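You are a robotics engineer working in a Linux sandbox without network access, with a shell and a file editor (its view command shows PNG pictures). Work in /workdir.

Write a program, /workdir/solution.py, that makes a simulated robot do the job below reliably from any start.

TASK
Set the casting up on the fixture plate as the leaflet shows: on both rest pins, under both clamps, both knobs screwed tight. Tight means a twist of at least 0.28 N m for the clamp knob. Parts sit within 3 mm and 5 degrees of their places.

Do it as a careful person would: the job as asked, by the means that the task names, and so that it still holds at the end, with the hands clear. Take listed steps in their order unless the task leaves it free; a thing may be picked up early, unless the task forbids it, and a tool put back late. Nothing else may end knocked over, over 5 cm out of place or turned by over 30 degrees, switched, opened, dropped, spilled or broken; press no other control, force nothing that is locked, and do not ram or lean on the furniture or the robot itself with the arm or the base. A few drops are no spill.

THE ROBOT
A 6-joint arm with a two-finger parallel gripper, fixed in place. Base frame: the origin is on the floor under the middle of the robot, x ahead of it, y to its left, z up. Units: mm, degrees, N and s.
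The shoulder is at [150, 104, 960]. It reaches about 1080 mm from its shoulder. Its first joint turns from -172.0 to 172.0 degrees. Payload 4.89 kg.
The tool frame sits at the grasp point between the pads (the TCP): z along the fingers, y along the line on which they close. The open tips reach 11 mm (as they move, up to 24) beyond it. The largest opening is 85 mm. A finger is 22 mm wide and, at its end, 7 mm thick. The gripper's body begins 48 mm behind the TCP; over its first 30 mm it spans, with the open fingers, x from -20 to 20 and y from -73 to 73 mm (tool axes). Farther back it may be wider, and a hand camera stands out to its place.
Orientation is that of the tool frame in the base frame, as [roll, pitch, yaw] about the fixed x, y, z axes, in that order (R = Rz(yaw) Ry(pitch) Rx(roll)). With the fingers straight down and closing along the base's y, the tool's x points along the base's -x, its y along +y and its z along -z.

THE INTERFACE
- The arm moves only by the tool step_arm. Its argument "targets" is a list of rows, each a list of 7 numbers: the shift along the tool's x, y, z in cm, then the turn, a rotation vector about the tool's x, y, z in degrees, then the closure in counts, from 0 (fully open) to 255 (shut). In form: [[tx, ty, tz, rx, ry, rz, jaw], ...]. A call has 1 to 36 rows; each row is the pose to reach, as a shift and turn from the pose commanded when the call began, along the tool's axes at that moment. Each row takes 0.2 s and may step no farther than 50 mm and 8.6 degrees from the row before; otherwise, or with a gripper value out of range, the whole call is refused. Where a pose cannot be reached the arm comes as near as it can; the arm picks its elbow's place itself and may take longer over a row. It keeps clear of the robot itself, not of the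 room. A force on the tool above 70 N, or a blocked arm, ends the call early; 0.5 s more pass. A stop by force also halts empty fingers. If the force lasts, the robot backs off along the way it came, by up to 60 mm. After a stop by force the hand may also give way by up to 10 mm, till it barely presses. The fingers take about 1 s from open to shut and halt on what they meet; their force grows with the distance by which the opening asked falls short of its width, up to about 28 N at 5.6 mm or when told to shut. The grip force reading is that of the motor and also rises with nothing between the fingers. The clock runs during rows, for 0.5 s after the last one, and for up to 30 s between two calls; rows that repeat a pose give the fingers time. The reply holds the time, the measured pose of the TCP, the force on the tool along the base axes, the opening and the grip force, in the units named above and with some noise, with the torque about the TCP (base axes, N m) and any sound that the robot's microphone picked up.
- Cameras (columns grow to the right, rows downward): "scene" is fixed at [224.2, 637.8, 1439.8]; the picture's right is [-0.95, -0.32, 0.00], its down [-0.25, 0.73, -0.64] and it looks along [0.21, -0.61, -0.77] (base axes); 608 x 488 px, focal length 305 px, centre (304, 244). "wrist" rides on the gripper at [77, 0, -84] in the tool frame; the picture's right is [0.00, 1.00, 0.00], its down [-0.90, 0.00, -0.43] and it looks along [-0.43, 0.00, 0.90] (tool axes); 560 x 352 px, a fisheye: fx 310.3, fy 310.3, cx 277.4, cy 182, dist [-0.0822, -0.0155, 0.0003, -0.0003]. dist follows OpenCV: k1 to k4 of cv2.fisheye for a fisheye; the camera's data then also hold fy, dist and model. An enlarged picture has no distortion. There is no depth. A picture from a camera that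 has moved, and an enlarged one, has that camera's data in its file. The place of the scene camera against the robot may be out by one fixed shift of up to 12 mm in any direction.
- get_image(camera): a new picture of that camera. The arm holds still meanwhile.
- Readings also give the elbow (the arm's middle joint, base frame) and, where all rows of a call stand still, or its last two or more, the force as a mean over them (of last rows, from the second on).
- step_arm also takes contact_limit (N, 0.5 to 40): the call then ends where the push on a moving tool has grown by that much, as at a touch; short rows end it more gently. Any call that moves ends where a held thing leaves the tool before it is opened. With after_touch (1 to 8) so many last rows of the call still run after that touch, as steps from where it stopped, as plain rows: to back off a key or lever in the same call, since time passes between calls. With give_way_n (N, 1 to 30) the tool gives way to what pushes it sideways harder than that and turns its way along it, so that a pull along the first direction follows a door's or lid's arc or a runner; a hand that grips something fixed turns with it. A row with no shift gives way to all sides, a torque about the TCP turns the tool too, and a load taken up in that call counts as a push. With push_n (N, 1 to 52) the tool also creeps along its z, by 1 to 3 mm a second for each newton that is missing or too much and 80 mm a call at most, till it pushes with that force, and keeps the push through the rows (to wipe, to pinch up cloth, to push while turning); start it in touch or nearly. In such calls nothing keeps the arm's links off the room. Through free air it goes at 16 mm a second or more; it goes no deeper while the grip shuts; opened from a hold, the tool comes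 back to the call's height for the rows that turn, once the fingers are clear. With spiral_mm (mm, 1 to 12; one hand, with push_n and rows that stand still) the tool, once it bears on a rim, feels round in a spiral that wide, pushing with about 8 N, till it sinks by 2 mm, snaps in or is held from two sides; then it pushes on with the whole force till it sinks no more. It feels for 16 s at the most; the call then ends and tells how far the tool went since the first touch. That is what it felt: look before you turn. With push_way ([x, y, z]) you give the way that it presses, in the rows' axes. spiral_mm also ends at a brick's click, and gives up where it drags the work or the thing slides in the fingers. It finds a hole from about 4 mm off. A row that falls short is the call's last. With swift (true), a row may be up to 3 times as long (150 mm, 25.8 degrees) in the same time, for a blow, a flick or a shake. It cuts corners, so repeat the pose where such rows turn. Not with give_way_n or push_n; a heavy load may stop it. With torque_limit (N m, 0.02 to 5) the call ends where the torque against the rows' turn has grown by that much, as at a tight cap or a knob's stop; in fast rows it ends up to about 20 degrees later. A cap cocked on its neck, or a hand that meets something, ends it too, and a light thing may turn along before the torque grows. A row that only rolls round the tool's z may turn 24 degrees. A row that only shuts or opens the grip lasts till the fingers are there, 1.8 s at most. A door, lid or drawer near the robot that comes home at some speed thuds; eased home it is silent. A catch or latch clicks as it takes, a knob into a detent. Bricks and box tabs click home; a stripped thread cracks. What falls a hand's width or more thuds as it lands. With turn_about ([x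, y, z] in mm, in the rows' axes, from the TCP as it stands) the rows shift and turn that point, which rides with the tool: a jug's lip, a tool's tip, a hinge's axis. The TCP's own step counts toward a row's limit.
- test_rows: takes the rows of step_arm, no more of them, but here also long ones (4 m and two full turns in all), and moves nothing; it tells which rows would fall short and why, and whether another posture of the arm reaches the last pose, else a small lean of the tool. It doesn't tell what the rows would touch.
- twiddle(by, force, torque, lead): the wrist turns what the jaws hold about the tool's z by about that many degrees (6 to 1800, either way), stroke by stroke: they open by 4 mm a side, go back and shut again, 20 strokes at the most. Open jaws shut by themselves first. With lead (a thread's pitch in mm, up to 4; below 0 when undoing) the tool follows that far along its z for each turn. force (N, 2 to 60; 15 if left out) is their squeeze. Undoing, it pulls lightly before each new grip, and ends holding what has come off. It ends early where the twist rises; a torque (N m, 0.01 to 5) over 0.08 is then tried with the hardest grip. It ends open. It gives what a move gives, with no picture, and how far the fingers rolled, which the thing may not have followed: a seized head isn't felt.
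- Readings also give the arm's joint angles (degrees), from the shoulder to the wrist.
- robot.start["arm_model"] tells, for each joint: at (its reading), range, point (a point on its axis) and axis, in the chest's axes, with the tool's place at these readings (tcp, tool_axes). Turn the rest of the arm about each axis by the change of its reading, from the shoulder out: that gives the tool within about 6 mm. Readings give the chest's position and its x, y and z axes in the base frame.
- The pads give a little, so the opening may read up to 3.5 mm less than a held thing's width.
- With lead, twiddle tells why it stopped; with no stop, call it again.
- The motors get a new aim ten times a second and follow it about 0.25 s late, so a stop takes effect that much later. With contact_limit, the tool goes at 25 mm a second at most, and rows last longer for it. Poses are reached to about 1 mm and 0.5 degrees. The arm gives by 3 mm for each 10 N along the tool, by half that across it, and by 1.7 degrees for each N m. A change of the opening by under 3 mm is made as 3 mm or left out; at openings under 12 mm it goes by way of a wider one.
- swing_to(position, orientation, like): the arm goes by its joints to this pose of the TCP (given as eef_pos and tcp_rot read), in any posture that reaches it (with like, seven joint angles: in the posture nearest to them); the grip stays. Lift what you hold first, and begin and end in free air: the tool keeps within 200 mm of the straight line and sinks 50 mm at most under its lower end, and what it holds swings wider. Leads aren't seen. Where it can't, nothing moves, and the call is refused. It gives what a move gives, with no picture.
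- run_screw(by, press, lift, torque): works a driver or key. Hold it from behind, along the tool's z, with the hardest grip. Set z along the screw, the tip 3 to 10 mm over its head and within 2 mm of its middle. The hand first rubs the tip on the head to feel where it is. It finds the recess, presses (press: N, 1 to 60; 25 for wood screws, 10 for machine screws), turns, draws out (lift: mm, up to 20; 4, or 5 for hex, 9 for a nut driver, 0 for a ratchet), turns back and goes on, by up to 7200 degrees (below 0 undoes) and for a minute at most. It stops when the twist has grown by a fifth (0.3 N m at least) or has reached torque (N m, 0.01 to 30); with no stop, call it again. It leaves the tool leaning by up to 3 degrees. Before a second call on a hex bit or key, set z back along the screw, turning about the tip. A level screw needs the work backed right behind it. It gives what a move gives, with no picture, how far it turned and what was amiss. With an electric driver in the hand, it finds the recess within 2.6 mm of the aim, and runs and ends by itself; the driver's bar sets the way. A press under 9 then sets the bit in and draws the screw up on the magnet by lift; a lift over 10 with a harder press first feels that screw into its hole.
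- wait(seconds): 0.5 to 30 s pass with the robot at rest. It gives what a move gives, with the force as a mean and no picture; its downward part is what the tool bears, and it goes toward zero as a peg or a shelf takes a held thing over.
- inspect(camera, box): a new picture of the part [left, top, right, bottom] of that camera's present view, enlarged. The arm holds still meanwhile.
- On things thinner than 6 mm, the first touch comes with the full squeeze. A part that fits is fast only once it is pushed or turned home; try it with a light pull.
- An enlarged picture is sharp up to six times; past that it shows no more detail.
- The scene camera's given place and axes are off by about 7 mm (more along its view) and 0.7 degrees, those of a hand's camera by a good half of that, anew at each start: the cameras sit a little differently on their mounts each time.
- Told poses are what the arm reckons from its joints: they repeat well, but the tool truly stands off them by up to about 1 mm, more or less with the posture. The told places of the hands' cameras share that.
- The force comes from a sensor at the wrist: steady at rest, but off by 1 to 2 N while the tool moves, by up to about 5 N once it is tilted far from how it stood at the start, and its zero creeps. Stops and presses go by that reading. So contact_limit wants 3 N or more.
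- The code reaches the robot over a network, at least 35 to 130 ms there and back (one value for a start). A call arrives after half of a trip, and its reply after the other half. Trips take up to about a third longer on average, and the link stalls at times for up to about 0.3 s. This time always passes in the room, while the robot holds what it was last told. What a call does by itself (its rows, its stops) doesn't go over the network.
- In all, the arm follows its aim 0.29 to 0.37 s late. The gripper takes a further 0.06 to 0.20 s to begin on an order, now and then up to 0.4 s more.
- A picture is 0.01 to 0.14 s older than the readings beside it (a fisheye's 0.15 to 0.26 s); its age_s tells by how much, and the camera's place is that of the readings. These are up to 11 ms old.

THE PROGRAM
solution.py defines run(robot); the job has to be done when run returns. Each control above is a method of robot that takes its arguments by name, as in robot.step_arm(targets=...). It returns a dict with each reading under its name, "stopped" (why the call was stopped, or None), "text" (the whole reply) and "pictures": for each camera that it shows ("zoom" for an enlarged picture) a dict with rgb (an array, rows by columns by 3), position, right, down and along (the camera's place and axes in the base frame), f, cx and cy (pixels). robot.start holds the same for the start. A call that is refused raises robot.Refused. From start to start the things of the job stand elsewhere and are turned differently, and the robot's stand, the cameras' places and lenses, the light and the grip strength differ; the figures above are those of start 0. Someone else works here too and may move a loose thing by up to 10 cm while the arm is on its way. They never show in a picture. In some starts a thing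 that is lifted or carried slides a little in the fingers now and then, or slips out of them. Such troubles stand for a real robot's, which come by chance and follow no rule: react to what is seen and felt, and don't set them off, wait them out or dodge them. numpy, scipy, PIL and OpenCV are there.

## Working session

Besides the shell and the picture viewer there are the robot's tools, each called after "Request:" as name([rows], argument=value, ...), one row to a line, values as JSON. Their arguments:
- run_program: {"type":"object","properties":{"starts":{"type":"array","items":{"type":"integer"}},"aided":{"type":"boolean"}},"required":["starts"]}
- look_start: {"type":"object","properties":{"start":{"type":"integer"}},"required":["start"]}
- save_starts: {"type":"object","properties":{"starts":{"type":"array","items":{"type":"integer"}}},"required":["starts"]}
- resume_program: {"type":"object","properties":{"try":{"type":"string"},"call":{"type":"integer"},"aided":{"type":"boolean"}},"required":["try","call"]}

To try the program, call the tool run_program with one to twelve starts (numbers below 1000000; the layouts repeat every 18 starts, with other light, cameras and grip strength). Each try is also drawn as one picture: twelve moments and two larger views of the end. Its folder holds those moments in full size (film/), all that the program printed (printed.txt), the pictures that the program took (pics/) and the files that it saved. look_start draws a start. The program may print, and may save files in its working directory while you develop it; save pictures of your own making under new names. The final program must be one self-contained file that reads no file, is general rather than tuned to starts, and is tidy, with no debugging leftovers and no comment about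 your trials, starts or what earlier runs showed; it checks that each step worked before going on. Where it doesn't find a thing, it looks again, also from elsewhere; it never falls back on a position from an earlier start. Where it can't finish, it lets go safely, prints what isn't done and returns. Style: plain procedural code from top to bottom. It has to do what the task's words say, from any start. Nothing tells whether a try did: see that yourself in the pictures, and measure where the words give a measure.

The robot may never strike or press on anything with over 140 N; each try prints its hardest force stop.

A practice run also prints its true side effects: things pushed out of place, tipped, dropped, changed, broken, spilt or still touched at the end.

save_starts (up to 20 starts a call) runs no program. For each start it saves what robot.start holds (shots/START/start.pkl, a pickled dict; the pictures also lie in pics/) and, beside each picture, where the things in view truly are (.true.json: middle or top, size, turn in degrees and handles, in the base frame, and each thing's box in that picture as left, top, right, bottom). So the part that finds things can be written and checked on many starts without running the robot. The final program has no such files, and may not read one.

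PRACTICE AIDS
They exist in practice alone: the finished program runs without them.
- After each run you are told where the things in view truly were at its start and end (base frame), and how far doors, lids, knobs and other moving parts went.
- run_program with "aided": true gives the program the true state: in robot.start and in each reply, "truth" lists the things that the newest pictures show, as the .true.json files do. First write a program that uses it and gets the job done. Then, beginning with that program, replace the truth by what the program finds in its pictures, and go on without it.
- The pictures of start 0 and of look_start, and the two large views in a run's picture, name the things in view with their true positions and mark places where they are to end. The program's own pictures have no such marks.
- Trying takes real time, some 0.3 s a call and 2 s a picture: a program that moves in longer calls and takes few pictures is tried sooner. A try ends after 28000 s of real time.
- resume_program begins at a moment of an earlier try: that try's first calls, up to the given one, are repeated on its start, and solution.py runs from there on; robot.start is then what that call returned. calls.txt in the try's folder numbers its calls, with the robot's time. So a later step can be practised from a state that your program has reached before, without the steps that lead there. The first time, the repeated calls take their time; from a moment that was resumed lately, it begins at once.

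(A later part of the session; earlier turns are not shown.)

Request:
run_program(starts=[146,147,148,149,150,151,152,153,154,155,156,157])

```text
start 146: the program ran to its end; ended at 1374 s after 503 calls; force stops 0; side effects: none; picture: runs/043_start146/film.png
truly, at the start (base frame, mm): bearing casting middle [457.0, 628.0, 761.0], turned -149.0 degrees; rest pin middle [478.0, 328.0, 763.0], turned 161.0 degrees; heel clamp middle [743.0, 30.0, 754.0], turned 68.0 degrees; rest pin middle [602.0, 436.0, 763.0], turned 163.0 degrees; heel clamp middle [774.0, 321.0, 754.0], turned 3.0 degrees; clamp knob middle [660.0, 117.0, 760.0], turned 1.0 degrees; clamp knob middle [921.0, 112.0, 760.0], turned 169.0 degrees
truly, at the end (base frame, mm): bearing casting middle [659.0, 289.0, 790.0], turned 132.0 degrees; heel clamp middle [605.0, 347.0, 785.0], turned 132.0 degrees; rest pin middle [684.0, 261.0, 770.0], turned 54.0 degrees; heel clamp middle [710.0, 231.0, 785.0], turned -48.0 degrees; clamp knob middle [608.0, 345.0, 817.0], turned 71.0 degrees; clamp knob middle [709.0, 233.0, 817.0], turned -138.0 degrees; leaflet middle [876.0, 482.0, 879.0], turned -51.0 degrees
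The casting is clamped; its knobs bear at least 0.49 and 0.49 N m.

start 147: the program ran to its end; ended at 1448 s after 585 calls; force stops 0; side effects: none; picture: runs/043_start147/film.png
truly, at the start (base frame, mm): bearing casting middle [60.0, 608.0, 747.0], turned -128.0 degrees; rest pin middle [131.0, 869.0, 749.0], turned -116.0 degrees; heel clamp middle [395.0, 354.0, 740.0], turned 60.0 degrees; rest pin middle [451.0, 674.0, 749.0], turned -101.0 degrees; heel clamp middle [480.0, 455.0, 740.0], turned -84.0 degrees; clamp knob middle [143.0, 584.0, 746.0], turned -90.0 degrees; clamp knob middle [328.0, 709.0, 746.0], turned -141.0 degrees
truly, at the end (base frame, mm): bearing casting middle [323.0, 577.0, 776.0], turned 169.0 degrees; rest pin middle [360.0, 570.0, 756.0], turned 116.0 degrees; heel clamp middle [400.0, 562.0, 771.0], turned -12.0 degrees; heel clamp middle [246.0, 592.0, 771.0], turned 169.0 degrees; clamp knob middle [249.0, 591.0, 803.0], turned -105.0 degrees; clamp knob middle [397.0, 563.0, 803.0], turned -104.0 degrees; leaflet middle [394.0, 869.0, 865.0], turned -19.0 degrees
The casting is clamped; its knobs bear at least 0.53 and 0.48 N m.

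start 148: the program ran to its end; ended at 2052 s after 874 calls; force stops 0; side effects: none; picture: runs/043_start148/film.png
truly, at the start (base frame, mm): bearing casting middle [294.0, 765.0, 753.0], turned 124.0 degrees; rest pin middle [327.0, 500.0, 755.0], turned -51.0 degrees; heel clamp middle [794.0, 457.0, 746.0], turned -105.0 degrees; rest pin middle [585.0, 475.0, 750.0], turned -17.0 degrees; heel clamp middle [684.0, 363.0, 757.0], turned 3.0 degrees; clamp knob middle [627.0, 444.0, 752.0], turned -1.0 degrees; clamp knob middle [519.0, 526.0, 752.0], turned -119.0 degrees; leaflet middle [619.0, 662.0, 871.0], turned -42.0 degrees
truly, at the end (base frame, mm): bearing casting middle [480.0, 435.0, 782.0], turned 138.0 degrees; heel clamp middle [538.0, 382.0, 777.0], turned -43.0 degrees; rest pin middle [508.0, 409.0, 762.0], turned -97.0 degrees; heel clamp middle [422.0, 487.0, 777.0], turned 138.0 degrees; clamp knob middle [424.0, 484.0, 809.0], turned 81.0 degrees; clamp knob middle [536.0, 384.0, 809.0], turned -100.0 degrees; leaflet middle [619.0, 662.0, 871.0], turned -42.0 degrees
Setback: the part has turned too far in the fingers
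Setback: stopped in row 13: the held thing left the tool; the commanded pose is now the measured one
The casting is clamped; its knobs bear at least 0.37 and 0.34 N m.

start 149: the program ran to its end; ended at 1621 s after 695 calls; force stops 0; side effects: none; picture: runs/043_start149/film.png
truly, at the start (base frame, mm): bearing casting middle [-11.0, 544.0, 748.0], turned -88.0 degrees; rest pin middle [-23.0, 679.0, 750.0], turned 138.0 degrees; heel clamp middle [500.0, 607.0, 741.0], turned 57.0 degrees; rest pin middle [290.0, 477.0, 750.0], turned -1.0 degrees; heel clamp middle [512.0, 709.0, 741.0], turned 56.0 degrees; clamp knob middle [408.0, 459.0, 747.0], turned 167.0 degrees; clamp knob middle [288.0, 533.0, 747.0], turned -77.0 degrees
truly, at the end (base frame, mm): bearing casting middle [248.0, 636.0, 777.0], turned -176.0 degrees; heel clamp middle [170.0, 631.0, 772.0], turned -177.0 degrees; heel clamp middle [326.0, 641.0, 772.0], turned 3.0 degrees; clamp knob middle [323.0, 640.0, 804.0], turned -146.0 degrees; clamp knob middle [173.0, 631.0, 804.0], turned -21.0 degrees; leaflet middle [337.0, 921.0, 866.0], turned 19.0 degrees
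The casting is clamped; its knobs bear at least 0.34 and 0.39 N m.

start 150: the program ran to its end; ended at 2067 s after 894 calls; force stops 0; side effects: none; picture: runs/043_start150/film.png
truly, at the start (base frame, mm): bearing casting middle [421.0, 579.0, 751.0], turned 98.0 degrees; rest pin middle [522.0, 604.0, 753.0], turned -151.0 degrees; heel clamp middle [633.0, 398.0, 753.0], turned 84.0 degrees; rest pin middle [498.0, 389.0, 753.0], turned -1.0 degrees; heel clamp middle [851.0, 35.0, 744.0], turned 46.0 degrees; clamp knob middle [874.0, 226.0, 750.0], turned 147.0 degrees; clamp knob middle [813.0, 91.0, 750.0], turned 141.0 degrees
truly, at the end (base frame, mm): bearing casting middle [631.0, 280.0, 780.0], turned -44.0 degrees; heel clamp middle [688.0, 226.0, 775.0], turned -45.0 degrees; heel clamp middle [574.0, 335.0, 775.0], turned 135.0 degrees; clamp knob middle [685.0, 228.0, 807.0], turned 150.0 degrees; clamp knob middle [577.0, 333.0, 807.0], turned 152.0 degrees; leaflet middle [831.0, 515.0, 869.0], turned -44.0 degrees
Setback: the casting is no longer where it was
Setback: stopped in row 11: the held thing left the tool; the commanded pose is now the measured one
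Setback: stopped in row 8: the held thing left the tool; the commanded pose is now the measured one
The casting is clamped; its knobs bear at least 0.41 and 0.49 N m.

start 151: the program ran to its end; ended at 1332 s after 496 calls; force stops 0; side effects: none; picture: runs/043_start151/film.png
truly, at the start (base frame, mm): bearing casting middle [39.0, 635.0, 760.0], turned -177.0 degrees; rest pin middle [76.0, 761.0, 762.0], turned -41.0 degrees; heel clamp middle [557.0, 481.0, 753.0], turned -3.0 degrees; rest pin middle [107.0, 485.0, 762.0], turned 23.0 degrees; heel clamp middle [575.0, 622.0, 763.0], turned -26.0 degrees; clamp knob middle [262.0, 728.0, 758.0], turned 50.0 degrees; clamp knob middle [387.0, 741.0, 758.0], turned -91.0 degrees
truly, at the end (base frame, mm): bearing casting middle [342.0, 635.0, 789.0], turned -179.0 degrees; rest pin middle [381.0, 635.0, 769.0], turned -82.0 degrees; heel clamp middle [264.0, 633.0, 783.0], turned -180.0 degrees; heel clamp middle [421.0, 635.0, 783.0], turned 1.0 degrees; clamp knob middle [418.0, 635.0, 815.0], turned 17.0 degrees; clamp knob middle [268.0, 633.0, 815.0], turned -90.0 degrees; leaflet middle [263.0, 940.0, 878.0], turned -6.0 degrees
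The casting is clamped; its knobs bear at least 0.48 and 0.48 N m.

start 152: the program ran to its end; ended at 1631 s after 735 calls; force stops 0; side effects: none; picture: runs/043_start152/film.png
truly, at the start (base frame, mm): bearing casting middle [66.0, 735.0, 750.0], turned -170.0 degrees; rest pin middle [-146.0, 798.0, 752.0], turned -83.0 degrees; heel clamp middle [310.0, 438.0, 743.0], turned 97.0 degrees; rest pin middle [205.0, 498.0, 752.0], turned 113.0 degrees; heel clamp middle [414.0, 642.0, 743.0], turned -134.0 degrees; clamp knob middle [264.0, 736.0, 749.0], turned 162.0 degrees; clamp knob middle [194.0, 770.0, 749.0], turned 87.0 degrees; leaflet middle [109.0, 910.0, 868.0], turned 6.0 degrees
truly, at the end (base frame, mm): bearing casting middle [160.0, 630.0, 779.0], turned -175.0 degrees; rest pin middle [199.0, 633.0, 759.0], turned -119.0 degrees; heel clamp middle [239.0, 636.0, 774.0], turned 4.0 degrees; heel clamp middle [83.0, 623.0, 774.0], turned -176.0 degrees; clamp knob middle [86.0, 623.0, 806.0], turned 174.0 degrees; clamp knob middle [236.0, 636.0, 806.0], turned 81.0 degrees; leaflet middle [109.0, 910.0, 868.0], turned 6.0 degrees
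The casting is clamped; its knobs bear at least 0.45 and 0.46 N m.

start 153: the program ran to its end; ended at 2073 s after 893 calls; force stops 0; side effects: none; picture: runs/043_start153/film.png
truly, at the start (base frame, mm): bearing casting middle [619.0, -339.0, 745.0], turned -72.0 degrees; rest pin middle [644.0, -535.0, 747.0], turned 62.0 degrees; heel clamp middle [385.0, -670.0, 749.0], turned 23.0 degrees; rest pin middle [580.0, -488.0, 747.0], turned -96.0 degrees; heel clamp middle [335.0, -830.0, 738.0], turned -173.0 degrees; clamp knob middle [515.0, -598.0, 744.0], turned 69.0 degrees; clamp knob middle [308.0, -711.0, 744.0], turned 48.0 degrees
truly, at the end (base frame, mm): bearing casting middle [478.0, -481.0, 774.0], turned 46.0 degrees; rest pin middle [451.0, -509.0, 754.0], turned 15.0 degrees; heel clamp middle [532.0, -425.0, 769.0], turned 46.0 degrees; heel clamp middle [423.0, -538.0, 769.0], turned -135.0 degrees; clamp knob middle [529.0, -427.0, 801.0], turned 103.0 degrees; clamp knob middle [425.0, -535.0, 801.0], turned 104.0 degrees; leaflet middle [740.0, -656.0, 863.0], turned -130.0 degrees
Setback: the part in the hand doesn't look as it should
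Setback: stopped in row 5: the held thing left the tool; the commanded pose is now the measured one
The casting is clamped; its knobs bear at least 0.35 and 0.39 N m.

start 154: the program ran to its end; ended at 2078 s after 887 calls; force stops 0; side effects: none; picture: runs/043_start154/film.png
truly, at the start (base frame, mm): bearing casting middle [28.0, 612.0, 752.0], turned 163.0 degrees; rest pin middle [260.0, 783.0, 754.0], turned -95.0 degrees; heel clamp middle [644.0, 836.0, 745.0], turned 178.0 degrees; rest pin middle [369.0, 729.0, 749.0], turned 115.0 degrees; heel clamp middle [493.0, 680.0, 754.0], turned 46.0 degrees; clamp knob middle [396.0, 790.0, 751.0], turned 3.0 degrees; clamp knob middle [496.0, 582.0, 751.0], turned 105.0 degrees
truly, at the end (base frame, mm): bearing casting middle [364.0, 652.0, 781.0], turned 3.0 degrees; heel clamp middle [442.0, 655.0, 776.0], turned 2.0 degrees; rest pin middle [402.0, 654.0, 761.0], turned -121.0 degrees; heel clamp middle [286.0, 648.0, 776.0], turned -178.0 degrees; clamp knob middle [439.0, 656.0, 808.0], turned 33.0 degrees; clamp knob middle [289.0, 649.0, 808.0], turned 79.0 degrees; leaflet middle [297.0, 946.0, 870.0], turned 1.0 degrees
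Setback: stopped in row 8: the held thing left the tool; the commanded pose is now the measured one
Setback: the knob is no longer where it was
The casting is clamped; its knobs bear at least 0.32 and 0.35 N m.

start 155: the program ran to its end; ended at 1761 s after 729 calls; force stops 0; side effects: none; picture: runs/043_start155/film.png
truly, at the start (base frame, mm): bearing casting middle [275.0, 468.0, 754.0], turned 59.0 degrees; rest pin middle [535.0, 650.0, 756.0], turned 119.0 degrees; heel clamp middle [838.0, 556.0, 747.0], turned 160.0 degrees; rest pin middle [239.0, 855.0, 756.0], turned -164.0 degrees; heel clamp middle [410.0, 604.0, 755.0], turned 93.0 degrees; clamp knob middle [712.0, 557.0, 752.0], turned -49.0 degrees; clamp knob middle [603.0, 439.0, 752.0], turned 161.0 degrees
truly, at the end (base frame, mm): bearing casting middle [427.0, 562.0, 783.0], turned -13.0 degrees; heel clamp middle [350.0, 581.0, 777.0], turned 167.0 degrees; heel clamp middle [503.0, 544.0, 777.0], turned -14.0 degrees; clamp knob middle [499.0, 546.0, 809.0], turned 15.0 degrees; clamp knob middle [353.0, 580.0, 809.0], turned 135.0 degrees; leaflet middle [573.0, 826.0, 871.0], turned -11.0 degrees
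The casting is clamped; its knobs bear at least 0.37 and 0.36 N m.

start 156: the program ran to its end; ended at 1717 s after 727 calls; force stops 0; side effects: none; picture: runs/043_start156/film.png
truly, at the start (base frame, mm): bearing casting middle [550.0, -506.0, 747.0], turned 81.0 degrees; rest pin middle [298.0, -535.0, 749.0], turned 98.0 degrees; heel clamp middle [312.0, -474.0, 740.0], turned 29.0 degrees; rest pin middle [502.0, -750.0, 749.0], turned 157.0 degrees; heel clamp middle [94.0, -608.0, 740.0], turned 29.0 degrees; clamp knob middle [350.0, -765.0, 746.0], turned 106.0 degrees; clamp knob middle [162.0, -929.0, 746.0], turned 156.0 degrees
truly, at the end (base frame, mm): bearing casting middle [396.0, -618.0, 776.0], turned -175.0 degrees; heel clamp middle [475.0, -612.0, 771.0], turned 4.0 degrees; rest pin middle [359.0, -621.0, 756.0], turned -152.0 degrees; heel clamp middle [319.0, -624.0, 771.0], turned -176.0 degrees; clamp knob middle [471.0, -612.0, 803.0], turned 151.0 degrees; clamp knob middle [322.0, -624.0, 803.0], turned -147.0 degrees; leaflet middle [451.0, -928.0, 865.0], turned -180.0 degrees
The casting is clamped; its knobs bear at least 0.36 and 0.35 N m.

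start 157: the program ran to its end; ended at 1597 s after 676 calls; force stops 0; side effects: none; picture: runs/043_start157/film.png
truly, at the start (base frame, mm): bearing casting middle [18.0, 622.0, 761.0], turned 169.0 degrees; rest pin middle [71.0, 724.0, 763.0], turned 122.0 degrees; heel clamp middle [211.0, 738.0, 762.0], turned 51.0 degrees; rest pin middle [131.0, 543.0, 763.0], turned -179.0 degrees; heel clamp middle [389.0, 766.0, 754.0], turned 14.0 degrees; clamp knob middle [473.0, 528.0, 759.0], turned -22.0 degrees; clamp knob middle [290.0, 767.0, 759.0], turned -165.0 degrees; leaflet middle [104.0, 916.0, 879.0], turned -4.0 degrees
truly, at the end (base frame, mm): bearing casting middle [228.0, 665.0, 790.0], turned 5.0 degrees; rest pin middle [265.0, 668.0, 770.0], turned 11.0 degrees; heel clamp middle [306.0, 671.0, 784.0], turned 4.0 degrees; heel clamp middle [150.0, 658.0, 784.0], turned -176.0 degrees; clamp knob middle [153.0, 658.0, 816.0], turned 57.0 degrees; clamp knob middle [302.0, 671.0, 816.0], turned -160.0 degrees; leaflet middle [104.0, 916.0, 879.0], turned -4.0 degrees
The casting is clamped; its knobs bear at least 0.52 and 0.48 N m.
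```

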